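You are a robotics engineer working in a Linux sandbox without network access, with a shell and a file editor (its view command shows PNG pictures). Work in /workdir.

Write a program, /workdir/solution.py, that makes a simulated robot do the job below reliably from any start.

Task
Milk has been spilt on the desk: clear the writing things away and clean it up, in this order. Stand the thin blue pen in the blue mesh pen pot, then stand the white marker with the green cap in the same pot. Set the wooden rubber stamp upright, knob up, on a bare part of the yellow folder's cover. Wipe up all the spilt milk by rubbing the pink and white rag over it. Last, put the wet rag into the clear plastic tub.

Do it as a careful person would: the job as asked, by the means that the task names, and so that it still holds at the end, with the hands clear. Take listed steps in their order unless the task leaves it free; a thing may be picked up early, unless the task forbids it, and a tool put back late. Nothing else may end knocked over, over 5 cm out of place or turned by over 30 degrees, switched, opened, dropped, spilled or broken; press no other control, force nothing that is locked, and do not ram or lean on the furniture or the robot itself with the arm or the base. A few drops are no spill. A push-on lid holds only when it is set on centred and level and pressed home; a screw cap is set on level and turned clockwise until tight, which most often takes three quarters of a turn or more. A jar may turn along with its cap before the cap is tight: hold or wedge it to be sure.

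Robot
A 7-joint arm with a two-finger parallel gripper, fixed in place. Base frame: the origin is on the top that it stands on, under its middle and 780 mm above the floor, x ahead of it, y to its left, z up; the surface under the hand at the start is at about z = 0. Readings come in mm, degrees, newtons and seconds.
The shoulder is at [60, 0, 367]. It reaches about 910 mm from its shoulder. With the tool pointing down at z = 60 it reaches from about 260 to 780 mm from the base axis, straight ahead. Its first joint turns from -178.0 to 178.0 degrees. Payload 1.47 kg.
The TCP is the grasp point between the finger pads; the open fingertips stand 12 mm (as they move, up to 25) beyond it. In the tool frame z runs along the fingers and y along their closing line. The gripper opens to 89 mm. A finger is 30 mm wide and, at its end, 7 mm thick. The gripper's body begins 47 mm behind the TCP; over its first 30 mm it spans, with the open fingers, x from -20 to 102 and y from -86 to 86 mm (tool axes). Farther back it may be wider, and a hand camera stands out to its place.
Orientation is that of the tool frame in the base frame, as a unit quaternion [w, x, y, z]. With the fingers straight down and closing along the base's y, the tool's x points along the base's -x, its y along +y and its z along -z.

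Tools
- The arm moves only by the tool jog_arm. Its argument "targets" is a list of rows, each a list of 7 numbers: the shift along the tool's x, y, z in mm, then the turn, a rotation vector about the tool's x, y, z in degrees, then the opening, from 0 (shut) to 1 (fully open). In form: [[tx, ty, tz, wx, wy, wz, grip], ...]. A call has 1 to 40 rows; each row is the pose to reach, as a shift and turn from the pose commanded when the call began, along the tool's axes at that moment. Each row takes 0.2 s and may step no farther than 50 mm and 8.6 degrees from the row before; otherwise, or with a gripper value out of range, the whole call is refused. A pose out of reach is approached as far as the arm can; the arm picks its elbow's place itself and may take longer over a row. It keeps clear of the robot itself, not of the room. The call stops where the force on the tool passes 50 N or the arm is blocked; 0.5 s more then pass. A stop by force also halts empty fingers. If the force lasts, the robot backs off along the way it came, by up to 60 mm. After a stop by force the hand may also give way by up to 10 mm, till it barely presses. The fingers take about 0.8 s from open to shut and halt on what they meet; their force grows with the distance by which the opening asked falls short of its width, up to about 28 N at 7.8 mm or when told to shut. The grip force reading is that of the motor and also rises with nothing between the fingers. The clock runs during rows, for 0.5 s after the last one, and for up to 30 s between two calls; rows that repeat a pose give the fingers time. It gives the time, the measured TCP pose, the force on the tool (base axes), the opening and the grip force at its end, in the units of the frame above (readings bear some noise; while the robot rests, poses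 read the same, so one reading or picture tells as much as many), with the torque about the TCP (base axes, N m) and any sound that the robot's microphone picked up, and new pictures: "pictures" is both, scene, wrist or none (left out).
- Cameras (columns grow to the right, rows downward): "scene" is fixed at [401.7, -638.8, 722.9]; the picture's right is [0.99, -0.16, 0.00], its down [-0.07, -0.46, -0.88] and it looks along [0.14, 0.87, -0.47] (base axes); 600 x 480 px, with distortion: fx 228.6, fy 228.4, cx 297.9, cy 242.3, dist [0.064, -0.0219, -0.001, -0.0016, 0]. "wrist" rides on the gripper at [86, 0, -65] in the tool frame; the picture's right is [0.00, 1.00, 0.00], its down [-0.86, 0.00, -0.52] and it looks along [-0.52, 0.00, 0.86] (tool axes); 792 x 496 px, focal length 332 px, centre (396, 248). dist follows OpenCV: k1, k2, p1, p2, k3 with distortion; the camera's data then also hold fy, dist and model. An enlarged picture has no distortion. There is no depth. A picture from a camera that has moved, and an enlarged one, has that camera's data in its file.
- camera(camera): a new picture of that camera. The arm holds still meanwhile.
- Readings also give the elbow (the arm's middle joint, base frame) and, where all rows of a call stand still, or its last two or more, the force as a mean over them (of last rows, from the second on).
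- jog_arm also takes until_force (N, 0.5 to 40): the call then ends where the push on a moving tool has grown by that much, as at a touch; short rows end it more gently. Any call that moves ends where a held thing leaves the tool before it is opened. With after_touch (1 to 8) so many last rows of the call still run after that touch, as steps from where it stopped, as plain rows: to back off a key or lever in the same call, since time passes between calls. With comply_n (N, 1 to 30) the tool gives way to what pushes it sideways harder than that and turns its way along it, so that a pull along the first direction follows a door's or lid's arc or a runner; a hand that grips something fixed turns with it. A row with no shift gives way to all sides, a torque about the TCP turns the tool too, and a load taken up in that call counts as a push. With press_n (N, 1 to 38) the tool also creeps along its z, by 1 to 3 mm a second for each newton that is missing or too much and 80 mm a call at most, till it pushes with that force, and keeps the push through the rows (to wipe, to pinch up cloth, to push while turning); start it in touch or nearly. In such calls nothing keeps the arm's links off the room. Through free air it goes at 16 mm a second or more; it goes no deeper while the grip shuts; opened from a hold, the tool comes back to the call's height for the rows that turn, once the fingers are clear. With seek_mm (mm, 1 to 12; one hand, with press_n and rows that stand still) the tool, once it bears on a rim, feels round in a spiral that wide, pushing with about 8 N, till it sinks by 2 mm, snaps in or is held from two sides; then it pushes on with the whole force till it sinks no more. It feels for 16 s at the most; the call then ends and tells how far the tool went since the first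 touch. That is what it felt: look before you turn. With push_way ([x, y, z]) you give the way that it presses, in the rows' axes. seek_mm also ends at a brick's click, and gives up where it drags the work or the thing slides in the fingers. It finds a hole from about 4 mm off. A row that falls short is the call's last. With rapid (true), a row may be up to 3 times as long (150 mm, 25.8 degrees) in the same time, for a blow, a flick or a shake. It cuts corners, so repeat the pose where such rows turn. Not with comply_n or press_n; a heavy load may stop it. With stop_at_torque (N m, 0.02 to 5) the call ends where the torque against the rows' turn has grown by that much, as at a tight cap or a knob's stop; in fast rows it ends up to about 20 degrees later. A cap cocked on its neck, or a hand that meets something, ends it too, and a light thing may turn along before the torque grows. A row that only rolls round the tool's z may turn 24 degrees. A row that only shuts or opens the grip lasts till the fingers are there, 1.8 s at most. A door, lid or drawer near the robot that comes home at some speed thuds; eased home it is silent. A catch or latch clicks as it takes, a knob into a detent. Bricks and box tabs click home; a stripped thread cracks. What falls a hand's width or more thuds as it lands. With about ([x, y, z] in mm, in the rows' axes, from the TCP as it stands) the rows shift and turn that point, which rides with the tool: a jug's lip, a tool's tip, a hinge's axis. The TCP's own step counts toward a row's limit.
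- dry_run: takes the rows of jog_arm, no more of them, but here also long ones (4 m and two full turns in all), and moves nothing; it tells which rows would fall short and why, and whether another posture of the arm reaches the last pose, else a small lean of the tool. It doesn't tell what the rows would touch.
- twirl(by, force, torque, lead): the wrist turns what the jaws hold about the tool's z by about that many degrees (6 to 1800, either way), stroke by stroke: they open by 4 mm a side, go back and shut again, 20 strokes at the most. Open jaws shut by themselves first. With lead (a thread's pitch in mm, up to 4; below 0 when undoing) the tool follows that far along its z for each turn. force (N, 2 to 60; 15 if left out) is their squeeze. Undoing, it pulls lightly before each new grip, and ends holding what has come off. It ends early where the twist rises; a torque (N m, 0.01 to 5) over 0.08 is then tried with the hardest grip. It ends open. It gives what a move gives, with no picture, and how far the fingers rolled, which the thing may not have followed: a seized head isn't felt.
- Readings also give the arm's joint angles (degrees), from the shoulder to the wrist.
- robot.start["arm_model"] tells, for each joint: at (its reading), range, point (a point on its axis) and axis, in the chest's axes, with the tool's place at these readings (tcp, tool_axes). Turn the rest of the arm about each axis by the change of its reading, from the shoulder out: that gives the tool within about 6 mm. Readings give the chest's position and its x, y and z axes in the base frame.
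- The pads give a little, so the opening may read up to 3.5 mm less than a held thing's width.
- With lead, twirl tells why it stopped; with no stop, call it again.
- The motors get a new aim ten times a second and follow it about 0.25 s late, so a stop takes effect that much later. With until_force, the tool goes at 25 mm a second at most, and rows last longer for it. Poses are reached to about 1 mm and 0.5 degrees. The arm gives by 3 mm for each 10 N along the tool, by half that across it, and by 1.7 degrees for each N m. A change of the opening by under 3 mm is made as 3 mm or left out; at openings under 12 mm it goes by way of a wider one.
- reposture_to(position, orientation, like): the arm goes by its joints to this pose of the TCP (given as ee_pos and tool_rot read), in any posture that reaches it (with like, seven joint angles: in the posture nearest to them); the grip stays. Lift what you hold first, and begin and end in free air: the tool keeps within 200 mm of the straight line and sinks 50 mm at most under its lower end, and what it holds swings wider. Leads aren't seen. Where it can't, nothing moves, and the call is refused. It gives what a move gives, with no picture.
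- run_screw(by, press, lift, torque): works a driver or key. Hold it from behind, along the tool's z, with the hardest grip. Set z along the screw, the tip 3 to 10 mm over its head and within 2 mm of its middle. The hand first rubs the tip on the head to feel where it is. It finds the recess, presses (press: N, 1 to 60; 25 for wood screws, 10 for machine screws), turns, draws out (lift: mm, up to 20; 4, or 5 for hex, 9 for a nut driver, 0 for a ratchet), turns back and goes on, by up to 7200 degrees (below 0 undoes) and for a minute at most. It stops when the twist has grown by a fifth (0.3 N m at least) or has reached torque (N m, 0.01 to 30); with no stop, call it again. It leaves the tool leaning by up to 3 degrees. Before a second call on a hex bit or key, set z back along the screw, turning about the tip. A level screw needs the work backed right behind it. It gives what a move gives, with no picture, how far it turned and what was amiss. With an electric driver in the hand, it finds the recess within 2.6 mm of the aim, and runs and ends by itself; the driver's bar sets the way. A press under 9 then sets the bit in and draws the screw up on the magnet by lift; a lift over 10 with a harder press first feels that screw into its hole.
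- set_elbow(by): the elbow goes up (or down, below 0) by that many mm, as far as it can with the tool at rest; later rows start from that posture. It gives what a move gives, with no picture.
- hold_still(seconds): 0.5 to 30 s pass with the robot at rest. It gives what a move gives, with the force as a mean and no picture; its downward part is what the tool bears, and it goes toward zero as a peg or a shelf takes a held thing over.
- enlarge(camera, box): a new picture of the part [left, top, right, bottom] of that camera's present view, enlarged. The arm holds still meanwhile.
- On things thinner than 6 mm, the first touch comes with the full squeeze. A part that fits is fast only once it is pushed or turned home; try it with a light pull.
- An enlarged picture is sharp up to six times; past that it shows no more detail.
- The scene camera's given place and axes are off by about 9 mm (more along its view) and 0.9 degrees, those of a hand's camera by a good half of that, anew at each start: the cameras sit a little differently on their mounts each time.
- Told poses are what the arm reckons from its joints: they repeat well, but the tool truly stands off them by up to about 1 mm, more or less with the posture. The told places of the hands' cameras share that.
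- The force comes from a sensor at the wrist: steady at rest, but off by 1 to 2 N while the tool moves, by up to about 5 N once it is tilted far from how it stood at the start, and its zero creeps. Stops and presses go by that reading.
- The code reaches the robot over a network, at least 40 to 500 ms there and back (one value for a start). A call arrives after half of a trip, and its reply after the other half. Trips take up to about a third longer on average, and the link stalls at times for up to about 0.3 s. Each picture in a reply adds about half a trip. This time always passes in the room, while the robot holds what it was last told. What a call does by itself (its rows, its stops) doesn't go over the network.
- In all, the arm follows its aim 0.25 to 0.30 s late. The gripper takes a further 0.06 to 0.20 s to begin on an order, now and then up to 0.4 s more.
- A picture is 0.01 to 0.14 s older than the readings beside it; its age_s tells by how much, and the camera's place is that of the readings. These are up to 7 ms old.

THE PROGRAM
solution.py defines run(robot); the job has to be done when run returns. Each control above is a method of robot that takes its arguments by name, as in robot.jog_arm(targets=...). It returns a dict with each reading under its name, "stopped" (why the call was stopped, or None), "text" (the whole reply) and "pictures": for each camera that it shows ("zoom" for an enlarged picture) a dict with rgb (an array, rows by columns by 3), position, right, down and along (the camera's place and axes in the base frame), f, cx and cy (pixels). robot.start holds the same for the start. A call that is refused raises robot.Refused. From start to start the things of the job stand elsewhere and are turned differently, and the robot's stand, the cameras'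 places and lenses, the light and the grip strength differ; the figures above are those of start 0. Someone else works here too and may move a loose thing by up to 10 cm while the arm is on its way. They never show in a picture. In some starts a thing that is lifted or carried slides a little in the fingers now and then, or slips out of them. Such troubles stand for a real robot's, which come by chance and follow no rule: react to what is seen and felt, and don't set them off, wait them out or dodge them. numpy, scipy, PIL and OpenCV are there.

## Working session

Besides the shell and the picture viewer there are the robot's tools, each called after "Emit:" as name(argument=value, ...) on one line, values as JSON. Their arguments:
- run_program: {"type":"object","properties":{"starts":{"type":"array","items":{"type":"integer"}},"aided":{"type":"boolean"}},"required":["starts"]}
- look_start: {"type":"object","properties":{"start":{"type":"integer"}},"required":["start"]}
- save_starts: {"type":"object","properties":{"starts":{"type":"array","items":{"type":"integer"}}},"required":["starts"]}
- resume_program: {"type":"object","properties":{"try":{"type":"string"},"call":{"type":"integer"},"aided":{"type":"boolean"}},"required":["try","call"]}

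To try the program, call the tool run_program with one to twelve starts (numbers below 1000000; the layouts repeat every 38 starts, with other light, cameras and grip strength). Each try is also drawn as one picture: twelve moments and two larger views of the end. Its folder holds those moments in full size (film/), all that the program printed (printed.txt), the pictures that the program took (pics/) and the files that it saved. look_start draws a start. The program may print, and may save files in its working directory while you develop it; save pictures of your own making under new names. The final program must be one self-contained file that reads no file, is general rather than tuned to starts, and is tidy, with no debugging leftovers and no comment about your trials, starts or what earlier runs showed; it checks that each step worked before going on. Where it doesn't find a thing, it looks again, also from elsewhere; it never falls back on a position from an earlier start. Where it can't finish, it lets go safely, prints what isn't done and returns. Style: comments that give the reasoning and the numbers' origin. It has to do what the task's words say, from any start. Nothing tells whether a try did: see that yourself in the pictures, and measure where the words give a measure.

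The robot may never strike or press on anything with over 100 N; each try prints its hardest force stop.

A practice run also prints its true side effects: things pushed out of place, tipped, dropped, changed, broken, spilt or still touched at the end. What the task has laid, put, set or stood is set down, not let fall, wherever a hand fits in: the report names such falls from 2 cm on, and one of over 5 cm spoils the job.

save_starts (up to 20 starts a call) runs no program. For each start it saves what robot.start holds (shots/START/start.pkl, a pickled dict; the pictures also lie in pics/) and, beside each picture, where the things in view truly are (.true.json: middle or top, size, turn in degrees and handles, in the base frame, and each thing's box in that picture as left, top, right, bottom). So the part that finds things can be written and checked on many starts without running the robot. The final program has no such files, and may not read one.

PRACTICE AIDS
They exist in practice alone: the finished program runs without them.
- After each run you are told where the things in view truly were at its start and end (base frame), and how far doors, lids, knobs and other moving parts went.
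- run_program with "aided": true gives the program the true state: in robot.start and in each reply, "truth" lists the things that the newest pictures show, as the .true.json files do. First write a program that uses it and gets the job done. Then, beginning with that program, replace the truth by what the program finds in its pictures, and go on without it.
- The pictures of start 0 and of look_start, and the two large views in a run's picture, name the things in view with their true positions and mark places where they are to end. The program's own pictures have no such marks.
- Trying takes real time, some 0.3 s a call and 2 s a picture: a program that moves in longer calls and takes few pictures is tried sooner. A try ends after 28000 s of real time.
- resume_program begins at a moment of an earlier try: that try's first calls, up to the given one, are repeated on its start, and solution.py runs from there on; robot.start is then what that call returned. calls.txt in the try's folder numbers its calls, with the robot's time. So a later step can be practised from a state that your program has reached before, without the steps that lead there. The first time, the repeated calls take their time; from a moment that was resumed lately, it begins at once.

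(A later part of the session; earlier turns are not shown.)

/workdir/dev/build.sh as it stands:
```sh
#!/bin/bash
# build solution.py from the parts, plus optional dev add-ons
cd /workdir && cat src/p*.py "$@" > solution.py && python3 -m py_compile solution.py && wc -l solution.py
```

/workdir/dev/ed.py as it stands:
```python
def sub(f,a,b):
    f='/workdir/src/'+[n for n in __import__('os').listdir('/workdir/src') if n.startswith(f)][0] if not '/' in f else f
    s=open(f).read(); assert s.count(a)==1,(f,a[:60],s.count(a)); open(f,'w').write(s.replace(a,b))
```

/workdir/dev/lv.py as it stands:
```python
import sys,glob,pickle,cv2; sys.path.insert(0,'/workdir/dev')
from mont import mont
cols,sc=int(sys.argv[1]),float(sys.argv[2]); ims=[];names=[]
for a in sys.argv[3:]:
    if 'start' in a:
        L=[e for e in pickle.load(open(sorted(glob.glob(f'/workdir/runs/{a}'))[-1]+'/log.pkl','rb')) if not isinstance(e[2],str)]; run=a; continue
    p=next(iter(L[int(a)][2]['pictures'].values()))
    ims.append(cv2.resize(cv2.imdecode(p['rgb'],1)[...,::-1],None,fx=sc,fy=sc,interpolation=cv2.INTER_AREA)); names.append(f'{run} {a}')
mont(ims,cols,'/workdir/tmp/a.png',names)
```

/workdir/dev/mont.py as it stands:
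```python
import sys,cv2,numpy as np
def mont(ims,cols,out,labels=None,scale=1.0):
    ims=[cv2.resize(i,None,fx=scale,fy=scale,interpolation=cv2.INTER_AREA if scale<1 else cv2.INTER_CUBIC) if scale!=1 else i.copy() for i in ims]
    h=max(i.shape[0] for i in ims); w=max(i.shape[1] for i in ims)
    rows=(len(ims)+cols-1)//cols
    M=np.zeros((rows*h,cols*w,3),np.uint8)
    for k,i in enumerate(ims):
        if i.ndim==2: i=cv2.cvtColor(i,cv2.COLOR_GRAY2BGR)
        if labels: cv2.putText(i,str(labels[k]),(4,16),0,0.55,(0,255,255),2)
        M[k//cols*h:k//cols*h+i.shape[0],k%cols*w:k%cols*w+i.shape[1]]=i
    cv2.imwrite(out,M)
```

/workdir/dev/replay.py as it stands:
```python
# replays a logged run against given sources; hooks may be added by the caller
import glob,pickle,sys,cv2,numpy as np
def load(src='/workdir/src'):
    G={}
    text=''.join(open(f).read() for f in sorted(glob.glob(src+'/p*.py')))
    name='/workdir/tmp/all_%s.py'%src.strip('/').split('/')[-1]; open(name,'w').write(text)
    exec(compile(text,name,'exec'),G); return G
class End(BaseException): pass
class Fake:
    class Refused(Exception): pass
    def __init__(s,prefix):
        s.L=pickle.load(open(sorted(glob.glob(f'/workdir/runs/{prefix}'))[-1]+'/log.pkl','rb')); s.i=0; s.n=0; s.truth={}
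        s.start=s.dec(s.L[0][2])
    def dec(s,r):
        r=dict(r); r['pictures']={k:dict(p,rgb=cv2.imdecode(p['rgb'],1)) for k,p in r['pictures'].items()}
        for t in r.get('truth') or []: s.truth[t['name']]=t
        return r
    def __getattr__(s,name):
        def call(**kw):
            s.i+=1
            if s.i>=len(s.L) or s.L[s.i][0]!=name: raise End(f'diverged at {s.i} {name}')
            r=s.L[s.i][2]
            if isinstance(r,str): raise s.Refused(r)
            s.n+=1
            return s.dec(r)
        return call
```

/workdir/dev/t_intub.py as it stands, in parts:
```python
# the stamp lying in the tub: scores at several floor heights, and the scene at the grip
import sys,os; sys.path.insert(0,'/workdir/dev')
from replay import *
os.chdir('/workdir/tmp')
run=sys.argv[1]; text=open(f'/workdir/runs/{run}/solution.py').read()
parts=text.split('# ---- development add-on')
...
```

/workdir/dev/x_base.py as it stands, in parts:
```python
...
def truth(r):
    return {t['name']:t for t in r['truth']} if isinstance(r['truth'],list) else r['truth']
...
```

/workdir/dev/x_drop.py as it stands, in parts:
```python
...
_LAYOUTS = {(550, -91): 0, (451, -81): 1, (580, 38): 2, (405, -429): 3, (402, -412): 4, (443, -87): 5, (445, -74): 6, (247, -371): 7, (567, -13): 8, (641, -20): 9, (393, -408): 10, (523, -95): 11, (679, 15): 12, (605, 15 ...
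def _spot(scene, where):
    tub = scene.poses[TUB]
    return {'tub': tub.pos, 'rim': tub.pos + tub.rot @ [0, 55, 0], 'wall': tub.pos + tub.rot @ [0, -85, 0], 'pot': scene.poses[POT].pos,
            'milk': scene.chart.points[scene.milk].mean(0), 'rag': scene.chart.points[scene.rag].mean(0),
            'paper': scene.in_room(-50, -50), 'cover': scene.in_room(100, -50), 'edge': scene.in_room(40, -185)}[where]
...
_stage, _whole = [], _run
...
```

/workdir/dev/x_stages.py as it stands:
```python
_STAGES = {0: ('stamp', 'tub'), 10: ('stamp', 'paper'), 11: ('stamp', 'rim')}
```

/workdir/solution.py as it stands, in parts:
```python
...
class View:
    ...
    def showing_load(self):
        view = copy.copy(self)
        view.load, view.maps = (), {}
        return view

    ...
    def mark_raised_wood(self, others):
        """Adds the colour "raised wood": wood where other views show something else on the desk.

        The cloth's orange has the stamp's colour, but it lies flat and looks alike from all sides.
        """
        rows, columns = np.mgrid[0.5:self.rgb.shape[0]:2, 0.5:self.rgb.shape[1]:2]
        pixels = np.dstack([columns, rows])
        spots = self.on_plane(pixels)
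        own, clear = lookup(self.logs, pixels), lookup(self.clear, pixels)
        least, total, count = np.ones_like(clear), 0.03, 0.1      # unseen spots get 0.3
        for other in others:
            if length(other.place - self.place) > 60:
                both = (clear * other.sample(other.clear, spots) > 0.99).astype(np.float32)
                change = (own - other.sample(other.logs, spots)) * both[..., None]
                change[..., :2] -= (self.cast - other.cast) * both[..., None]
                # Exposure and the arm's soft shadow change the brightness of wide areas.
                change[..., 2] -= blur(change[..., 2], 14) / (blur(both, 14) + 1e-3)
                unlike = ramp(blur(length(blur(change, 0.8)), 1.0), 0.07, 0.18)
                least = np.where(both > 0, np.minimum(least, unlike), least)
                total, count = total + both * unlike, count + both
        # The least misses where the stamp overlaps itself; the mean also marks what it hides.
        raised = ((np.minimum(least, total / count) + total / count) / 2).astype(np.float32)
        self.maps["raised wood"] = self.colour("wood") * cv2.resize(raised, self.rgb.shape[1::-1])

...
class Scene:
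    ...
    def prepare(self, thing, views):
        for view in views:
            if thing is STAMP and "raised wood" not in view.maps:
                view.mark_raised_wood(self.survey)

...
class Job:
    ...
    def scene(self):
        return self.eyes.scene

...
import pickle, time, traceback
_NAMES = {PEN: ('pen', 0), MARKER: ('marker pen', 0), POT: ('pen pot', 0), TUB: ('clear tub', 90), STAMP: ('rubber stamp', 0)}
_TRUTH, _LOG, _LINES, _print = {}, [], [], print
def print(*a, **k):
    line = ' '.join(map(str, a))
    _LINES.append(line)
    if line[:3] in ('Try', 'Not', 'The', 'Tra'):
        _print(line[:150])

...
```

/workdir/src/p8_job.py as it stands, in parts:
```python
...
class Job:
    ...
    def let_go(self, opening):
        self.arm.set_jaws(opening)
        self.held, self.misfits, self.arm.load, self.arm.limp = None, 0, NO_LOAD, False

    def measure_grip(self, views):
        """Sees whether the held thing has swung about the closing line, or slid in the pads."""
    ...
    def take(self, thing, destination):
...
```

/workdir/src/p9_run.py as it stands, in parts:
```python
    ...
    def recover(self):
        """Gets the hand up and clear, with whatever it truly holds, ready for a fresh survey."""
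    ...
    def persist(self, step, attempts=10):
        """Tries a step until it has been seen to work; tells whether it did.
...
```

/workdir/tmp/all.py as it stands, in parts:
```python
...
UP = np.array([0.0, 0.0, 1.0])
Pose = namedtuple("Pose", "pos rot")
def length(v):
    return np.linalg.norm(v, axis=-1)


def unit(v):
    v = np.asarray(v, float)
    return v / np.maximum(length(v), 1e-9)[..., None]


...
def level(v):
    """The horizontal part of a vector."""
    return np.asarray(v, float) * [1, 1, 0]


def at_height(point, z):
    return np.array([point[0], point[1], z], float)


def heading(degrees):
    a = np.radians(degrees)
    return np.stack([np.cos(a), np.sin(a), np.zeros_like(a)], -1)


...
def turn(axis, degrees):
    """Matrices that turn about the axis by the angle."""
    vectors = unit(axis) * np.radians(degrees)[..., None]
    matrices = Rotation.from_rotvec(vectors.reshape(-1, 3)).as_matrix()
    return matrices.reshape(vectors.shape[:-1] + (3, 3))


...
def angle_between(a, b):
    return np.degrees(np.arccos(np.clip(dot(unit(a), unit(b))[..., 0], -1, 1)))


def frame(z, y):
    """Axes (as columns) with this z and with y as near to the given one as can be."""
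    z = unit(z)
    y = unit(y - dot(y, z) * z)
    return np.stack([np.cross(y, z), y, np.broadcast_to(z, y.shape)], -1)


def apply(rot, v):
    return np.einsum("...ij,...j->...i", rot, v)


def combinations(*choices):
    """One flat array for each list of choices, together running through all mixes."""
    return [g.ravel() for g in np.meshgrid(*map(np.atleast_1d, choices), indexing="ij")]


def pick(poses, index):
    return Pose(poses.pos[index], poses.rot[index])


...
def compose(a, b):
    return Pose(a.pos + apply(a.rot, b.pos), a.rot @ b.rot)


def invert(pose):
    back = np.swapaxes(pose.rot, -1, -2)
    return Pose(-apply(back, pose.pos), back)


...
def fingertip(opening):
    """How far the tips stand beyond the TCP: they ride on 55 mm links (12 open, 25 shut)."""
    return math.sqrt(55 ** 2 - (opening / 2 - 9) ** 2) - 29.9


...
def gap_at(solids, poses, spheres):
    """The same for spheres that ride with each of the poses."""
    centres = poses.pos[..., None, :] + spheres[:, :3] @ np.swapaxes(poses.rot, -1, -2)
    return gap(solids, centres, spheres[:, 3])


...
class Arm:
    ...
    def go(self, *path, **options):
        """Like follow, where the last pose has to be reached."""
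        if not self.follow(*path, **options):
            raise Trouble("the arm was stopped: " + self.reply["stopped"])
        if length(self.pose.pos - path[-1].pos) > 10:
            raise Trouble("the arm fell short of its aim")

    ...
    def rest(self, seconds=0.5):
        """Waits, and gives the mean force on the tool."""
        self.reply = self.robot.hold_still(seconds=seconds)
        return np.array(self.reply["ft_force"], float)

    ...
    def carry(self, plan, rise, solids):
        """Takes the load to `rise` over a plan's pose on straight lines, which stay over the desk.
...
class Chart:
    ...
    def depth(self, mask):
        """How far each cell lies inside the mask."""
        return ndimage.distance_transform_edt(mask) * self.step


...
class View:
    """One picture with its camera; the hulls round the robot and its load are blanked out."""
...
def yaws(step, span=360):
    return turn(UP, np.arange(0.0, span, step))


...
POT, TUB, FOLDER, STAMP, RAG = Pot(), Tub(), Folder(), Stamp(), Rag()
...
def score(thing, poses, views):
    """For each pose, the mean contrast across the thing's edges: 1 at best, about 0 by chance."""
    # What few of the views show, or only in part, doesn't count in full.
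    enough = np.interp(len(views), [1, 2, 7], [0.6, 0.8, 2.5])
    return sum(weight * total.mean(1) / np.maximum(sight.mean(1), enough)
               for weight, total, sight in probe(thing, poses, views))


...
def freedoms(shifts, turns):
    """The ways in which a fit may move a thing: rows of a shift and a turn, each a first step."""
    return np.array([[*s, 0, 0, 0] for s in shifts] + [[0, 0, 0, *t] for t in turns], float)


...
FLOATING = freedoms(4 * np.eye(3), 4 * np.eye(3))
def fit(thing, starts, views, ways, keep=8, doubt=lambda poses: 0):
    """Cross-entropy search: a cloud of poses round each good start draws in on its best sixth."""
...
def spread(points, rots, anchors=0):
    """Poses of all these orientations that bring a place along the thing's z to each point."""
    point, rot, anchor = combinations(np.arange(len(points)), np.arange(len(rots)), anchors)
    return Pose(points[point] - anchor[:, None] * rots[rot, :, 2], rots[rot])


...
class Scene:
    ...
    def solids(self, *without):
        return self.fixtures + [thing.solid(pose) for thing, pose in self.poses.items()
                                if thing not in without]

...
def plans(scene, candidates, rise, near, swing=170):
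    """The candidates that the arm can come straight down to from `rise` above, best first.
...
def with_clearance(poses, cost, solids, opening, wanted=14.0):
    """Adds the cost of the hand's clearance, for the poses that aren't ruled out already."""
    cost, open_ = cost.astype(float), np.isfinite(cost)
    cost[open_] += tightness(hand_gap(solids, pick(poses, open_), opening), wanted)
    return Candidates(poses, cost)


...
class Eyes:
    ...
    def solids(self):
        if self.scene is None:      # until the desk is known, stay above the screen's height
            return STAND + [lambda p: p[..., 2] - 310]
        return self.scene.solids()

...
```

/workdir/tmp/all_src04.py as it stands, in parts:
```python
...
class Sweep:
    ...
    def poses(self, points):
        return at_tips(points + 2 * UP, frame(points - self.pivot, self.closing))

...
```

```bash
cd /workdir && cat > dev/t_swing.py <<'E'
# dumps each measure_grip call of logged runs (replayed with their own program)
import sys,os,copy; sys.path.insert(0,'/workdir/dev')
from replay import *
os.chdir('/workdir/tmp')
for run in sys.argv[1:]:
    text=open(f'/workdir/runs/{run}/solution.py').read()
    G={}; exec(compile(text,'s','exec'),G); G['print']=lambda *a,**k:None
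    R=Fake(run); J=G['Job']; old=J.measure_grip; out=[]
    def mg(self,views):
        th=self.held
        if th is not G['RAG']:
            vs=[v.showing_load() for v in views]; self.scene.prepare(th,vs)
            keep=[dict({k:x for k,x in v.__dict__.items() if k not in('logs','clear','maps','rgb')},rgb=cv2.imencode('.png',v.rgb)[1],maps={k:m.astype(np.float16) for k,m in v.maps.items() if k=='raised wood'}) for v in vs]
            t=R.truth.get({'pen':'pen','marker':'marker pen','stamp':'rubber stamp'}[th.name])
            out.append(dict(run=run,n=R.n,thing=th.name,tool=tuple(self.arm.pose),grip=tuple(self.grip),views=keep,truth=t))
        old(self,views)
    def stop(self): raise End()
    J.measure_grip=mg; J.pinch_rag=stop
    try: G['_run'](R)
    except (End,Exception) as e: print(run,'end',repr(e)[:80],len(out),flush=True)
    pickle.dump(out,open(f'/workdir/tmp/swing_{run}.pkl','wb'))
E
export OMP_NUM_THREADS=1 OPENBLAS_NUM_THREADS=1; df -h . | tail -1; (python dev/t_swing.py 038_start393 037_start348 037_start351 037_start355 038_start396 036_start305 036_start307 & python dev/t_swing.py $(ls runs | grep ^022) ; wait)
```

```text
/dev/vda        252G   13G   69G  16% /
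022_start243 end End() 6
022_start244 end End() 6
022_start245 end End() 6
022_start249 end End() 6
022_start250 end End() 6
022_start253 end End() 6
022_start255 end End() 6
022_start278 end End() 8
```

```bash
cd /workdir && cat > dev/t_swing2.py <<'E'
# old and new measure_grip on the dumped calls, against the truth
import sys; sys.path.insert(0,'dev')
from lib import *
import replay
OLD=replay.load('/workdir/bak/src10'); NEW=globals()
class S:
    def prepare(s,*a): pass
class A: pass
def judge(G,c):
    th={t.name:t for t in (G['PEN'],G['MARKER'],G['STAMP'])}[c['thing']]; views=[]
    for d in c['views']:
        v=G['View'].__new__(G['View']); v.__dict__=dict(d,rgb=cv2.imdecode(d['rgb'],1),maps={k:m.astype(np.float32) for k,m in d['maps'].items()}); v.showing_load=(lambda v=v:v); views.append(v)
    J=G['Job'].__new__(G['Job']); J.arm=A(); J.arm.pose=G['Pose'](*c['tool']); J.eyes=A(); J.eyes.scene=S(); J.held=th; J.grip=g0=G['Pose'](*c['grip'])
    t0=time.process_time(); J.measure_grip(views); dt=time.process_time()-t0
    p=compose(Pose(*c['tool']),Pose(*J.grip))
    return J.grip is not g0, length(p.pos+(39 if c['thing']=='stamp' else 0)*p.rot[:,2]-c['truth']['centre']), dt
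n=0; T=0
for f in sorted(glob.glob('tmp/swing_%s.pkl'%(sys.argv[1] if len(sys.argv)>1 else '*'))):
    for c in pickle.load(open(f,'rb')):
        o,w=judge(OLD,c),judge(NEW,c); n+=1; T+=w[2]
        if o[0] or w[0] or o[1]>6: print(c['run'],c['n'],c['thing'],f'old {o[0]} {o[1]:.1f}  new {w[0]} {w[1]:.1f}',flush=True)
print(n,'calls',T/n,'s each')
E
python - <<'E'
import sys; sys.path.insert(0,'/workdir/dev')
from ed import sub
sub('p8','''            """One view lacks depth: the axis stays between the pads, small changes are likelier."""
            local = compose(invert(tool), poses)
            seen_from_thing = apply(local.rot.mT, pinched - local.pos)
            change = np.abs(seen_from_thing[:, 2] - place) + angle_between(local.rot[..., 2], axis)
            return''','''            """One view lacks depth. The axis stays between the pads; small changes are likelier
            than large ones, but for a swing all the way down."""
            local = compose(invert(tool), poses)
            seen_from_thing = apply(local.rot.mT, pinched - local.pos)
            hanging = angle_between(poses.rot[..., 2], math.copysign(1, place) * UP)
            change = np.abs(seen_from_thing[:, 2] - place) \\
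                + np.minimum(angle_between(local.rot[..., 2], axis), 20 + hanging)
            return''')
sub('p8','np.arange(-66.0, 67, 2)','np.arange(-100.0, 101, 2)')
E
export OMP_NUM_THREADS=1 OPENBLAS_NUM_THREADS=1; python dev/t_swing2.py '03*' > tmp/s1 & python dev/t_swing2.py '02*' > tmp/s2; wait; cat tmp/s1 tmp/s2
```

```text
037_start355 162 stamp old False 26.1  new False 26.1
037_start355 237 stamp old False 25.9  new False 25.9
038_start393 188 stamp old False 29.9  new False 29.9
28 calls 0.1802592351071428 s each
50 calls 0.17096481060000002 s each
```

```bash
cd /workdir && python dev/lv.py 2 0.8 038_start393 187 188; cat > tmp/q2.py <<'E'
import sys; sys.path.insert(0,'dev')
from lib import *
c=[c for c in pickle.load(open('tmp/swing_038_start393.pkl','rb')) if c['n']==188][0]
views=[]
for d in c['views']:
    v=View.__new__(View); v.__dict__=dict(d,rgb=cv2.imdecode(d['rgb'],1),maps={k:m.astype(np.float32) for k,m in d['maps'].items()}); views.append(v)
tool,grip=Pose(*c['tool']),Pose(*c['grip']); print(c['truth'],tool.pos)
t=c['truth']; ax=unit(np.array(t['handles'][0])-t['centre'])
P=spread(np.array([t['centre']],float),frame(ax,heading(np.arange(0,180,15.))),39)
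f=fit(STAMP,P,views,FLOATING); print('true fit',f.score,[score(STAMP,pick(f.pose,None),[v]) for v in views],compose(invert(tool),f.pose))
now=compose(tool,grip); errors=np.stack(combinations(*[[-2,0,2]]*3),-1)
print('unchanged',score(STAMP,spread(now.pos+errors,now.rot[None]),views).max(),grip)
E
python tmp/q2.py
```

```text
{'name': 'rubber stamp', 'centre': [698.0, 108.0, 44.0], 'size': [62.0, 32.0, 78.0], 'yaw': 137.0, 'tilt': 16, 'foot_top_z': [2.0, 86.0], 'handles': [[693.0, 104.0, 65.0]]} [690.6 100.5  83.8]
true fit 0.6345913106486696 [array([0.62]), array([0.56])] Pose(pos=array([ 7.03,  1.17, 78.48]), rot=array([[-0.09,  0.99, -0.08],
       [ 1.  ,  0.09, -0.02],
       [-0.01, -0.08, -1.  ]]))
unchanged 0.408041444994057 Pose(pos=array([59.89,  0.  , 24.09]), rot=array([[ 0.  ,  0.18, -0.98],
       [ 1.  , -0.  ,  0.  ],
       [-0.  , -0.98, -0.18]]))
```

View /workdir/tmp/a.png

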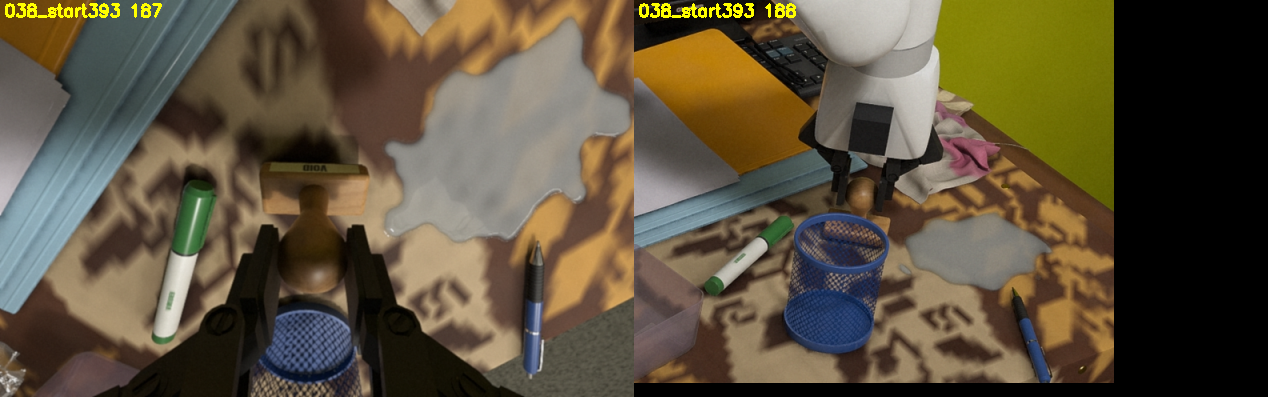

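```bash
cd /workdir && python - <<'E'
import sys; sys.path.insert(0,'/workdir/dev')
from ed import sub
sub('p8','''            """One view lacks depth. The axis stays between the pads; small changes are likelier
            than large ones, but for a swing all the way down."""
''','''            """One view lacks depth. The axis stays in the pads, near its old slant or plumb."""
''')
sub('p8','axis), 20 + hanging)','axis), hanging)')
E
export OMP_NUM_THREADS=1 OPENBLAS_NUM_THREADS=1; (python dev/t_swing.py $(ls runs | grep ^021) 037_start304 037_start345 & python dev/t_swing.py $(ls runs | grep ^020) 032_start5014 034_start5013; wait) >/dev/null 2>&1; python dev/t_swing2.py '03*' > tmp/s1 & python dev/t_swing2.py '02*' > tmp/s2; wait; cat tmp/s1 tmp/s2
```

```text
032_start5014 169 stamp old True 5.3  new True 5.3
037_start345 163 stamp old False 7.0  new False 7.0
037_start355 162 stamp old False 26.1  new False 26.1
037_start355 237 stamp old False 25.9  new False 25.9
038_start393 188 stamp old False 29.9  new False 29.9
41 calls 0.20040143085365836 s each
020_start191 157 stamp old True 4.6  new True 4.6
020_start218 199 stamp old False 3.0  new True 1.6
021_start237 41 pen old True 2.0  new True 2.0
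021_start239 117 marker old True 2.3  new True 1.8
149 calls 0.1827927121610739 s each
```

```bash
cd /workdir && cat >> tmp/q2.py <<'E'
axis=grip.rot[:,2]; place=((fingertip(0)-8)*UP-grip.pos)@axis; pinched=grip.pos+place*axis; print('place',place,pinched)
def doubt(poses):
    local = compose(invert(tool), poses)
    s = apply(local.rot.mT, pinched - local.pos)
    hanging = angle_between(poses.rot[..., 2], math.copysign(1, place) * UP)
    return 0.004*(np.abs(s[:, 2] - place) + np.minimum(angle_between(local.rot[..., 2], axis), hanging))+0.005 * length(level(s)) ** 2
print('doubt at truth',doubt(pick(f.pose,None)))
swing, along = combinations(np.arange(-100.0, 101, 2), np.arange(-24,25, 4)); turns = turn([0, 1, 0], swing)
starts = Pose(pinched + apply(turns, np.outer(along - place, axis)), turns @ grip.rot)
g=fit(STAMP, compose(tool, starts), views, freedoms([[2], [0.7], [2]] * tool.rot.T, [2 * tool.rot[:, 1]]), doubt=doubt)
print(g.score,score(STAMP,pick(g.pose,None),views),compose(invert(tool),g.pose))
E
python tmp/q2.py | tail -7
```

```text
       [ 1.  , -0.  ,  0.  ],
       [-0.  , -0.98, -0.18]]))
place 60.31534886161538 [ 0.51  0.   13.5 ]
doubt at truth [0.09]
0.5360172193005832 [0.58] Pose(pos=array([-5.42,  0.49, 78.13]), rot=array([[ 0.  ,  0.99,  0.11],
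       [ 1.  , -0.  ,  0.  ],
       [ 0.  ,  0.11, -0.99]]))
```

```bash
cd /workdir && cat > dev/x_tip.py <<'E'


# ---- development add-on: tips the stamp over at a place ----
_TIPS = {0: 'tub', 15: 'tub', 10: 'paper', 11: 'milk'}
_dropped = _run
def _tipped(robot):
    job = Job(robot)
    job.persist(lambda: None)
    scene, arm = job.scene, job.arm
    pot = scene.poses[POT].pos[:2]
    number = _LAYOUTS[min(_LAYOUTS, key=lambda key: length(pot - key))]
    if number not in _TIPS:
        _stage.extend(_STAGES[number])
        return print('The steps:', *_stage, job.persist(job.stand_marker))
    job.persist(lambda: job.held or job.take(STAMP, onto_cover))
    rots = yaws(15)[:, None] @ turn([0, 1, 0], np.array([60.0, 75.0])) @ turn(UP, 90.0)
    for height in range(50, 160, 10):
        goals = spread(at_height(_spot(scene, _TIPS[number]), height)[None], rots.reshape(-1, 3, 3), 30)
        cost = np.where(gap_at(scene.solids(), goals, STAMP.spheres) > 3, 0, np.inf)
        options = plans(scene, with_clearance(compose(goals, invert(job.grip)), cost, scene.solids(), 60), 70, arm.joints)
        if options: break
    arm.carry(options[0], 70, scene.solids()); arm.go(options[0].pose)
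    job.let_go(60); arm.rest(2.0)
    job.recover()
    print('LAID', _TIPS[number], height)
    print('The steps:', job.persist(job.set_stamp))
_run = _tipped
E
echo "_STAGES = {9: ('marker', 'milk'), 13: ('marker', 'rim')}" > dev/x_stages.py; dev/build.sh dev/x_log.py dev/x_drop.py dev/x_stages.py dev/x_tip.py; python -c "print([(n,n%38) for n in (418,433,428,429,427,431)])"
```

```text
2604 solution.py
[(418, 0), (433, 15), (428, 10), (429, 11), (427, 9), (431, 13)]
```

Emit:
run_program(starts=[418,433,428,429,427,431], aided=true)

```text
start 418: the program ran to its end; ended at 462 s after 286 calls; force stops 0; side effects: stamp tipped; stamp was dropped, not set down; rubber stamp was let fall 7 cm into its place; picture: runs/039_start418/film.png
truly, at the start (base frame, mm): pen middle [765.0, -99.0, 5.0], turned -153.0 degrees; pen pot middle [550.0, -91.0, 49.0], turned -139.0 degrees; marker pen middle [677.0, 70.0, 9.0], turned 126.0 degrees; rubber stamp middle [406.0, -73.0, 39.0], turned -75.0 degrees; yellow folder middle [603.0, 370.0, 25.0], turned 6.0 degrees; pink rag middle [867.0, 219.0, 8.0], its own corners [[801.0, 137.0, 1.0], [923.0, 185.0, 1.0], [942.0, 296.0, 5.0], [790.0, 297.0, 1.0]], 46% lying open; clear tub middle [505.0, 77.0, 30.0], turned -17.0 degrees
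truly, at the end (base frame, mm): pen middle [765.0, -99.0, 5.0], turned -153.0 degrees; pen pot middle [550.0, -91.0, 49.0], turned -139.0 degrees; marker pen middle [677.0, 70.0, 9.0], turned 126.0 degrees; rubber stamp middle [517.0, 48.0, 20.0], turned 7.0 degrees; yellow folder middle [603.0, 370.0, 25.0], turned 6.0 degrees; pink rag middle [867.0, 219.0, 8.0], its own corners [[801.0, 137.0, 1.0], [923.0, 185.0, 1.0], [942.0, 296.0, 5.0], [790.0, 297.0, 1.0]], 46% lying open; clear tub middle [505.0, 77.0, 30.0], turned -17.0 degrees; near power lead middle [296.0, 236.0, 6.0]; crumpled plastic bag middle [312.0, 246.0, 4.0], its own corners [[209.0, 159.0, 6.0], [398.0, 169.0, 0.0], [416.0, 330.0, 1.0], [216.0, 328.0, 0.0]], 80% lying open; near lead plug middle [317.0, 259.0, 20.0], turned 125.0 degrees; video lead middle [496.0, 307.0, 4.0]; bottom paper sheet middle [537.0, 338.0, 25.0], its own corners [[446.0, 226.0, 14.0], [642.0, 239.0, 15.0], [628.0, 450.0, 36.0], [432.0, 436.0, 35.0]], 100% lying open; top paper sheet middle [535.0, 339.0, 26.0], its own corners [[449.0, 224.0, 14.0], [644.0, 244.0, 16.0], [622.0, 454.0, 37.0], [427.0, 433.0, 35.0]], 100% lying open; middle paper sheet middle [535.0, 340.0, 26.0], its own corners [[452.0, 222.0, 14.0], [646.0, 248.0, 17.0], [617.0, 458.0, 37.0], [423.0, 431.0, 35.0]], 100% lying open; near lead connector middle [282.0, 304.0, 9.0], turned -84.0 degrees; near video lead plug middle [369.0, 337.0, 8.0], turned -98.0 degrees
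truly, parts that move: computer power button slides from 0 (shut) to 2 (open) mm: -0 at the start, -0 to -0 on the way, -0 at the end; lower blue folder cover turns from 0 (shut) to 178 (open) degrees: -0 at the start, -0 to -0 on the way, -0 at the end; upper blue folder cover turns from 0 (shut) to 178 (open) degrees: -0 at the start, -0 to -0 on the way, -0 at the end; yellow folder cover turns from 0 (shut) to 178 (open) degrees: -0 at the start, -0 to -0 on the way, -0 at the end
Trying again: the stamp can't be reached
Trying again: the stamp can't be reached
Trying again: the stamp can't be reached
Trying again: the stamp can't be reached
Trying again: the stamp can't be reached
Trying again: the stamp can't be reached
Trying again: the stamp can't be reached
Trying again: the stamp can't be reached
Trying again: the stamp can't be reached
Trying again: the stamp can't be reached
The steps: False

start 433: the program ran to its end; ended at 147 s after 104 calls; force stops 0; side effects: none; picture: runs/039_start433/film.png
truly, at the start (base frame, mm): pen middle [738.0, -109.0, 5.0], turned -20.0 degrees; pen pot middle [597.0, 0.0, 49.0], turned -172.0 degrees; marker pen middle [580.0, 75.0, 9.0], turned 175.0 degrees; rubber stamp middle [369.0, -62.0, 39.0], turned -57.0 degrees; yellow folder middle [553.0, 370.0, 25.0], turned 6.0 degrees; pink rag middle [817.0, 219.0, 8.0], its own corners [[751.0, 137.0, 1.0], [873.0, 185.0, 1.0], [892.0, 296.0, 5.0], [740.0, 297.0, 1.0]], 46% lying open; clear tub middle [396.0, 76.0, 30.0], turned -84.0 degrees
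truly, at the end (base frame, mm): pen middle [738.0, -109.0, 5.0], turned -20.0 degrees; pen pot middle [597.0, 0.0, 49.0], turned -172.0 degrees; marker pen middle [580.0, 75.0, 9.0], turned 175.0 degrees; rubber stamp middle [671.0, 313.0, 61.0], turned -135.0 degrees; yellow folder middle [553.0, 370.0, 25.0], turned 6.0 degrees; pink rag middle [817.0, 219.0, 8.0], its own corners [[751.0, 137.0, 1.0], [873.0, 185.0, 1.0], [892.0, 296.0, 5.0], [740.0, 297.0, 1.0]], 46% lying open; clear tub middle [396.0, 76.0, 30.0], turned -84.0 degrees; yellow folder cover middle [553.0, 371.0, 27.0], turned to -0.0 degrees (shut 0.0, open 178.0); right monitor screen middle [688.0, 549.0, 193.0], turned to -0.0 degrees (shut 0.0, open 16.0); upper blue folder cover middle [555.0, 339.0, 21.0], turned to -0.0 degrees (shut 0.0, open 178.0); upper blue folder middle [555.0, 338.0, 19.0], turned 4.0 degrees; lower blue folder cover middle [562.0, 324.0, 16.0], turned to -0.0 degrees (shut 0.0, open 178.0); lower blue folder middle [562.0, 323.0, 14.0], turned 4.0 degrees; top paper sheet middle [486.0, 339.0, 26.0], its own corners [[399.0, 224.0, 14.0], [594.0, 244.0, 16.0], [572.0, 454.0, 37.0], [377.0, 433.0, 36.0]], 100% lying open; bottom paper sheet middle [487.0, 338.0, 25.0], its own corners [[396.0, 226.0, 14.0], [592.0, 239.0, 15.0], [578.0, 450.0, 36.0], [382.0, 436.0, 35.0]], 100% lying open; middle paper sheet middle [485.0, 340.0, 26.0], its own corners [[402.0, 222.0, 14.0], [596.0, 248.0, 17.0], [567.0, 457.0, 37.0], [373.0, 431.0, 35.0]], 100% lying open
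truly, parts that move: computer power button slides from 0 (shut) to 2 (open) mm: -0 at the start, -0 to -0 on the way, -0 at the end; lower blue folder cover turns from 0 (shut) to 178 (open) degrees: -0 at the start, -0 to -0 on the way, -0 at the end; upper blue folder cover turns from 0 (shut) to 178 (open) degrees: -0 at the start, -0 to -0 on the way, -0 at the end; yellow folder cover turns from 0 (shut) to 178 (open) degrees: -0 at the start, -0 to -0 on the way, -0 at the end; left key slides from 0 (shut) to 3 (open) mm: -0 at the start, -0 to -0 on the way, -0 at the end; down key slides from 0 (shut) to 3 (open) mm: -0 at the start, -0 to -0 on the way, -0 at the end; enter key slides from 0 (shut) to 3 (open) mm: -0 at the start, -0 to -0 on the way, -0 at the end; right monitor screen turns from 0 (shut) to 16 (open) degrees: -0 at the start, -0 to -0 on the way, -0 at the end
The steps: True

start 428: the program ran to its end; ended at 256 s after 150 calls; force stops 0; side effects: none; picture: runs/039_start428/film.png
truly, at the start (base frame, mm): pen middle [516.0, -602.0, 5.0], turned -22.0 degrees; pen pot middle [393.0, -408.0, 49.0], turned 31.0 degrees; marker pen middle [495.0, -328.0, 9.0], turned -96.0 degrees; rubber stamp middle [296.0, -380.0, 39.0], turned -142.0 degrees; yellow folder middle [653.0, -129.0, 25.0], turned -39.0 degrees; pink rag middle [732.0, -422.0, 8.0], its own corners [[628.0, -434.0, 1.0], [748.0, -486.0, 1.0], [840.0, -421.0, 5.0], [733.0, -313.0, 1.0]], 46% lying open; clear tub middle [368.0, -269.0, 30.0], turned -45.0 degrees; top paper sheet middle [583.0, -104.0, 26.0], its own corners [[440.0, -124.0, 14.0], [593.0, -247.0, 16.0], [725.0, -83.0, 37.0], [573.0, 40.0, 35.0]], 100% lying open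; bottom paper sheet middle [583.0, -105.0, 25.0], its own corners [[440.0, -120.0, 14.0], [588.0, -249.0, 15.0], [726.0, -90.0, 36.0], [579.0, 39.0, 35.0]], 100% lying open; middle paper sheet middle [583.0, -102.0, 26.0], its own corners [[441.0, -127.0, 14.0], [597.0, -245.0, 17.0], [725.0, -77.0, 37.0], [569.0, 41.0, 35.0]], 100% lying open; video lead middle [533.0, -98.0, 4.0]; computer power button middle [652.0, 63.0, 235.0], slid to -0.0 (shut 0.0, open 2.0); near lead plug middle [372.0, -6.0, 20.0], turned 80.0 degrees; lower blue folder cover middle [627.0, -168.0, 16.0], turned to -0.0 degrees (shut 0.0, open 178.0); upper blue folder cover middle [633.0, -153.0, 21.0], turned to -0.0 degrees (shut 0.0, open 178.0); lower blue folder middle [627.0, -169.0, 14.0], turned -41.0 degrees
truly, at the end (base frame, mm): pen middle [516.0, -602.0, 5.0], turned -22.0 degrees; pen pot middle [393.0, -408.0, 49.0], turned 31.0 degrees; marker pen middle [495.0, -328.0, 9.0], turned -96.0 degrees; rubber stamp middle [701.0, -245.0, 62.0], turned -138.0 degrees; yellow folder middle [652.0, -129.0, 25.0], turned -40.0 degrees; pink rag middle [732.0, -422.0, 8.0], its own corners [[628.0, -434.0, 1.0], [748.0, -486.0, 1.0], [840.0, -421.0, 5.0], [733.0, -312.0, 1.0]], 46% lying open; clear tub middle [368.0, -269.0, 30.0], turned -45.0 degrees; right monitor screen middle [875.0, -98.0, 193.0], turned to -0.0 degrees (shut 0.0, open 16.0); yellow folder cover middle [653.0, -129.0, 27.0], turned to -0.0 degrees (shut 0.0, open 178.0); upper blue folder cover middle [632.0, -153.0, 21.0], turned to -0.0 degrees (shut 0.0, open 178.0); upper blue folder middle [632.0, -154.0, 19.0], turned -41.0 degrees; lower blue folder cover middle [627.0, -168.0, 16.0], turned to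 -0.0 degrees (shut 0.0, open 178.0); keyboard cord middle [755.0, -206.0, 9.0]; lower blue folder middle [626.0, -169.0, 14.0], turned -41.0 degrees; right ctrl key middle [781.0, -236.0, 16.0], slid to 0.0 (shut 0.0, open 3.0); right shift key middle [786.0, -214.0, 16.0], slid to -0.0 (shut 0.0, open 3.0)
truly, parts that move: computer power button slides from 0 (shut) to 2 (open) mm: -0 at the start, -0 to -0 on the way, -0 at the end; lower blue folder cover turns from 0 (shut) to 178 (open) degrees: -0 at the start, -0 to -0 on the way, -0 at the end; upper blue folder cover turns from 0 (shut) to 178 (open) degrees: -0 at the start, -0 to -0 on the way, -0 at the end; yellow folder cover turns from 0 (shut) to 178 (open) degrees: -0 at the start, -0 to -0 on the way, -0 at the end; right monitor screen turns from 0 (shut) to 16 (open) degrees: -0 at the start, -0 to -0 on the way, -0 at the end; left key slides from 0 (shut) to 3 (open) mm: -0 at the start, -0 to -0 on the way, -0 at the end; down key slides from 0 (shut) to 3 (open) mm: -0 at the start, -0 to -0 on the way, -0 at the end; right shift key slides from 0 (shut) to 3 (open) mm: -0 at the start, -0 to -0 on the way, -0 at the end
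Trying again: the marker is no longer where it was
The steps: True

start 429: the program ran to its end; ended at 143 s after 111 calls; force stops 0; side effects: none; picture: runs/039_start429/film.png
truly, at the start (base frame, mm): pen middle [664.0, -119.0, 5.0], turned -8.0 degrees; pen pot middle [523.0, -95.0, 49.0], turned -176.0 degrees; marker pen middle [626.0, 48.0, 9.0], turned -32.0 degrees; rubber stamp middle [205.0, 108.0, 39.0], turned -23.0 degrees; yellow folder middle [553.0, 370.0, 25.0], turned 6.0 degrees; pink rag middle [817.0, 219.0, 8.0], its own corners [[751.0, 137.0, 1.0], [873.0, 185.0, 1.0], [892.0, 296.0, 5.0], [740.0, 297.0, 1.0]], 46% lying open; clear tub middle [364.0, -45.0, 30.0], turned 156.0 degrees; near lead plug middle [267.0, 259.0, 20.0], turned 125.0 degrees; small bubble wrap scrap middle [205.0, 315.0, 18.0], its own corners [[190.0, 261.0, 10.0], [258.0, 296.0, 29.0], [219.0, 368.0, 7.0], [152.0, 331.0, 3.0]], 95% lying open; near lead connector middle [232.0, 304.0, 9.0], turned -84.0 degrees; near power lead middle [246.0, 236.0, 6.0]; crumpled plastic bag middle [262.0, 246.0, 4.0], its own corners [[159.0, 159.0, 7.0], [348.0, 169.0, 0.0], [366.0, 330.0, 1.0], [166.0, 328.0, 0.0]], 80% lying open; near video lead plug middle [319.0, 337.0, 8.0], turned -98.0 degrees; computer case middle [275.0, 544.0, 145.0], turned -5.0 degrees; far lead connector middle [351.0, 349.0, 9.0], turned -92.0 degrees; far video lead plug middle [167.0, 365.0, 7.0], turned 68.0 degrees
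truly, at the end (base frame, mm): pen middle [664.0, -119.0, 5.0], turned -8.0 degrees; pen pot middle [523.0, -95.0, 49.0], turned -176.0 degrees; marker pen middle [626.0, 48.0, 9.0], turned -32.0 degrees; rubber stamp middle [675.0, 316.0, 62.0], turned 59.0 degrees; yellow folder middle [553.0, 370.0, 25.0], turned 6.0 degrees; pink rag middle [817.0, 219.0, 8.0], its own corners [[751.0, 137.0, 1.0], [873.0, 185.0, 1.0], [892.0, 296.0, 5.0], [740.0, 297.0, 1.0]], 46% lying open; clear tub middle [364.0, -45.0, 30.0], turned 156.0 degrees; right monitor screen middle [688.0, 549.0, 193.0], turned to -0.0 degrees (shut 0.0, open 16.0); right ctrl key middle [719.0, 385.0, 16.0], slid to 0.0 (shut 0.0, open 3.0); left key middle [748.0, 385.0, 16.0], slid to -0.0 (shut 0.0, open 3.0); right shift key middle [707.0, 404.0, 16.0], slid to -0.0 (shut 0.0, open 3.0); keyboard cord middle [680.0, 388.0, 9.0]; down key middle [767.0, 385.0, 16.0], slid to -0.0 (shut 0.0, open 3.0); enter key middle [712.0, 423.0, 16.0], slid to -0.0 (shut 0.0, open 3.0); right key middle [786.0, 385.0, 16.0], slid to -0.0 (shut 0.0, open 3.0); up key middle [767.0, 404.0, 16.0], slid to -0.0 (shut 0.0, open 3.0)
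truly, parts that move: computer power button slides from 0 (shut) to 2 (open) mm: -0 at the start, -0 to -0 on the way, -0 at the end; lower blue folder cover turns from 0 (shut) to 178 (open) degrees: -0 at the start, -0 to -0 on the way, -0 at the end; upper blue folder cover turns from 0 (shut) to 178 (open) degrees: -0 at the start, -0 to -0 on the way, -0 at the end; yellow folder cover turns from 0 (shut) to 178 (open) degrees: -0 at the start, -0 to -0 on the way, -0 at the end; left key slides from 0 (shut) to 3 (open) mm: -0 at the start, -0 to -0 on the way, -0 at the end; down key slides from 0 (shut) to 3 (open) mm: -0 at the start, -0 to -0 on the way, -0 at the end; right key slides from 0 (shut) to 3 (open) mm: -0 at the start, -0 to -0 on the way, -0 at the end; number pad zero key slides from 0 (shut) to 3 (open) mm: -0 at the start, -0 to -0 on the way, -0 at the end
The steps: True

start 427: the program ran to its end; ended at 311 s after 178 calls; force stops 0; side effects: none; picture: runs/039_start427/film.png
truly, at the start (base frame, mm): pen middle [594.0, -110.0, 5.0], turned 6.0 degrees; pen pot middle [641.0, -20.0, 49.0], turned -39.0 degrees; marker pen middle [664.0, 125.0, 9.0], turned 142.0 degrees; rubber stamp middle [227.0, 82.0, 39.0], turned -101.0 degrees; yellow folder middle [603.0, 370.0, 25.0], turned 6.0 degrees; pink rag middle [867.0, 219.0, 8.0], its own corners [[801.0, 137.0, 1.0], [923.0, 185.0, 1.0], [942.0, 296.0, 5.0], [790.0, 297.0, 1.0]], 46% lying open; clear tub middle [500.0, 70.0, 30.0], turned 0.0 degrees; computer case middle [325.0, 544.0, 145.0], turned -5.0 degrees; far lead connector middle [401.0, 349.0, 9.0], turned -92.0 degrees; near video lead plug middle [369.0, 337.0, 8.0], turned -98.0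 degrees; far lead plug middle [375.0, 429.0, 20.0], turned 150.0 degrees; document wallet middle [300.0, 750.0, 474.0], turned -3.0 degrees; far power lead middle [354.0, 420.0, 6.0]; document wallet middle [304.0, 750.0, 482.0], turned 0.0 degrees; document wallet middle [308.0, 750.0, 490.0], turned 3.0 degrees; middle paper sheet middle [535.0, 340.0, 26.0], its own corners [[452.0, 222.0, 14.0], [646.0, 248.0, 17.0], [617.0, 458.0, 37.0], [423.0, 431.0, 35.0]], 100% lying open
truly, at the end (base frame, mm): pen middle [594.0, -110.0, 5.0], turned 6.0 degrees; pen pot middle [641.0, -20.0, 49.0], turned -39.0 degrees; marker pen middle [647.0, -14.0, 72.0], turned -10.0 degrees; rubber stamp middle [227.0, 82.0, 39.0], turned -101.0 degrees; yellow folder middle [603.0, 370.0, 25.0], turned 6.0 degrees; pink rag middle [867.0, 219.0, 8.0], its own corners [[801.0, 137.0, 1.0], [923.0, 185.0, 1.0], [942.0, 296.0, 5.0], [790.0, 297.0, 1.0]], 46% lying open; clear tub middle [500.0, 70.0, 30.0], turned 0.0 degrees; lower blue folder cover middle [612.0, 324.0, 16.0], turned to -0.0 degrees (shut 0.0, open 178.0); lower blue folder middle [613.0, 323.0, 14.0], turned 4.0 degrees; upper blue folder cover middle [605.0, 339.0, 21.0], turned to -0.0 degrees (shut 0.0, open 178.0); upper blue folder middle [606.0, 338.0, 19.0], turned 4.0 degrees; video lead middle [496.0, 307.0, 4.0]
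truly, parts that move: computer power button slides from 0 (shut) to 2 (open) mm: -0 at the start, -0 to -0 on the way, -0 at the end; lower blue folder cover turns from 0 (shut) to 178 (open) degrees: -0 at the start, -0 to -0 on the way, -0 at the end; upper blue folder cover turns from 0 (shut) to 178 (open) degrees: -0 at the start, -0 to -0 on the way, -0 at the end; yellow folder cover turns from 0 (shut) to 178 (open) degrees: -0 at the start, -0 to -0 on the way, -0 at the end; right key slides from 0 (shut) to 3 (open) mm: -0 at the start, -0 to -0 on the way, -0 at the end; number pad zero key slides from 0 (shut) to 3 (open) mm: -0 at the start, -0 to -0 on the way, -0 at the end; number pad dot key slides from 0 (shut) to 3 (open) mm: -0 at the start, -0 to -0 on the way, -0 at the end; left key slides from 0 (shut) to 3 (open) mm: -0 at the start, -0 to -0 on the way, -0 at the end
Trying again: the pen is no longer where it was
Trying again: the marker isn't in the fingers
Trying again: STAGED marker over milk
The steps: marker milk True

start 431: the program ran to its end; ended at 191 s after 126 calls; force stops 0; side effects: none; picture: runs/039_start431/film.png
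truly, at the start (base frame, mm): pen middle [759.0, -83.0, 5.0], turned 62.0 degrees; pen pot middle [605.0, 15.0, 49.0], turned 17.0 degrees; marker pen middle [591.0, 130.0, 9.0], turned 27.0 degrees; rubber stamp middle [240.0, -99.0, 39.0], turned 160.0 degrees; yellow folder middle [603.0, 370.0, 25.0], turned 6.0 degrees; pink rag middle [867.0, 219.0, 8.0], its own corners [[801.0, 137.0, 1.0], [923.0, 185.0, 1.0], [942.0, 296.0, 5.0], [790.0, 297.0, 1.0]], 46% lying open; clear tub middle [398.0, 71.0, 30.0], turned 103.0 degrees; near lead plug middle [317.0, 259.0, 20.0], turned 125.0 degrees; near power lead middle [296.0, 236.0, 6.0]; crumpled plastic bag middle [312.0, 246.0, 4.0], its own corners [[209.0, 159.0, 7.0], [398.0, 169.0, 0.0], [416.0, 330.0, 1.0], [216.0, 328.0, 0.0]], 80% lying open; video lead middle [496.0, 307.0, 4.0]; top paper sheet middle [535.0, 339.0, 26.0], its own corners [[449.0, 224.0, 14.0], [644.0, 244.0, 16.0], [622.0, 454.0, 37.0], [427.0, 433.0, 35.0]], 100% lying open; bottom paper sheet middle [537.0, 338.0, 25.0], its own corners [[446.0, 226.0, 14.0], [642.0, 239.0, 15.0], [628.0, 450.0, 36.0], [432.0, 436.0, 35.0]], 100% lying open; middle paper sheet middle [535.0, 340.0, 26.0], its own corners [[452.0, 222.0, 14.0], [646.0, 248.0, 17.0], [617.0, 458.0, 37.0], [423.0, 431.0, 35.0]], 100% lying open; near video lead plug middle [369.0, 337.0, 8.0], turned -98.0 degrees; near lead connector middle [282.0, 304.0, 9.0], turned -84.0 degrees
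truly, at the end (base frame, mm): pen middle [759.0, -83.0, 5.0], turned 62.0 degrees; pen pot middle [605.0, 15.0, 49.0], turned 17.0 degrees; marker pen middle [605.0, -1.0, 70.0], turned -93.0 degrees; rubber stamp middle [240.0, -99.0, 39.0], turned 160.0 degrees; yellow folder middle [603.0, 370.0, 25.0], turned 6.0 degrees; pink rag middle [867.0, 219.0, 8.0], its own corners [[801.0, 137.0, 1.0], [923.0, 185.0, 1.0], [942.0, 296.0, 5.0], [790.0, 297.0, 1.0]], 46% lying open; clear tub middle [398.0, 70.0, 30.0], turned 103.0 degrees; video lead middle [496.0, 307.0, 4.0]; lower blue folder cover middle [612.0, 324.0, 16.0], turned to -0.0 degrees (shut 0.0, open 178.0); lower blue folder middle [613.0, 323.0, 14.0], turned 4.0 degrees; bottom paper sheet middle [537.0, 338.0, 25.0], its own corners [[446.0, 226.0, 14.0], [642.0, 239.0, 15.0], [628.0, 450.0, 36.0], [432.0, 436.0, 35.0]], 100% lying open; top paper sheet middle [535.0, 339.0, 26.0], its own corners [[449.0, 224.0, 14.0], [644.0, 244.0, 16.0], [622.0, 454.0, 37.0], [427.0, 433.0, 35.0]], 100% lying open; middle paper sheet middle [535.0, 340.0, 26.0], its own corners [[452.0, 222.0, 14.0], [646.0, 248.0, 17.0], [617.0, 458.0, 37.0], [423.0, 431.0, 35.0]], 100% lying open; upper blue folder cover middle [605.0, 339.0, 21.0], turned to -0.0 degrees (shut 0.0, open 178.0); upper blue folder middle [606.0, 338.0, 19.0], turned 4.0 degrees; yellow folder cover middle [603.0, 371.0, 27.0], turned to -0.0 degrees (shut 0.0, open 178.0)
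truly, parts that move: computer power button slides from 0 (shut) to 2 (open) mm: -0 at the start, -0 to -0 on the way, -0 at the end; lower blue folder cover turns from 0 (shut) to 178 (open) degrees: -0 at the start, -0 to -0 on the way, -0 at the end; upper blue folder cover turns from 0 (shut) to 178 (open) degrees: -0 at the start, -0 to -0 on the way, -0 at the end; yellow folder cover turns from 0 (shut) to 178 (open) degrees: -0 at the start, -0 to -0 on the way, -0 at the end
Trying again: STAGED marker over rim
The steps: marker rim True
```

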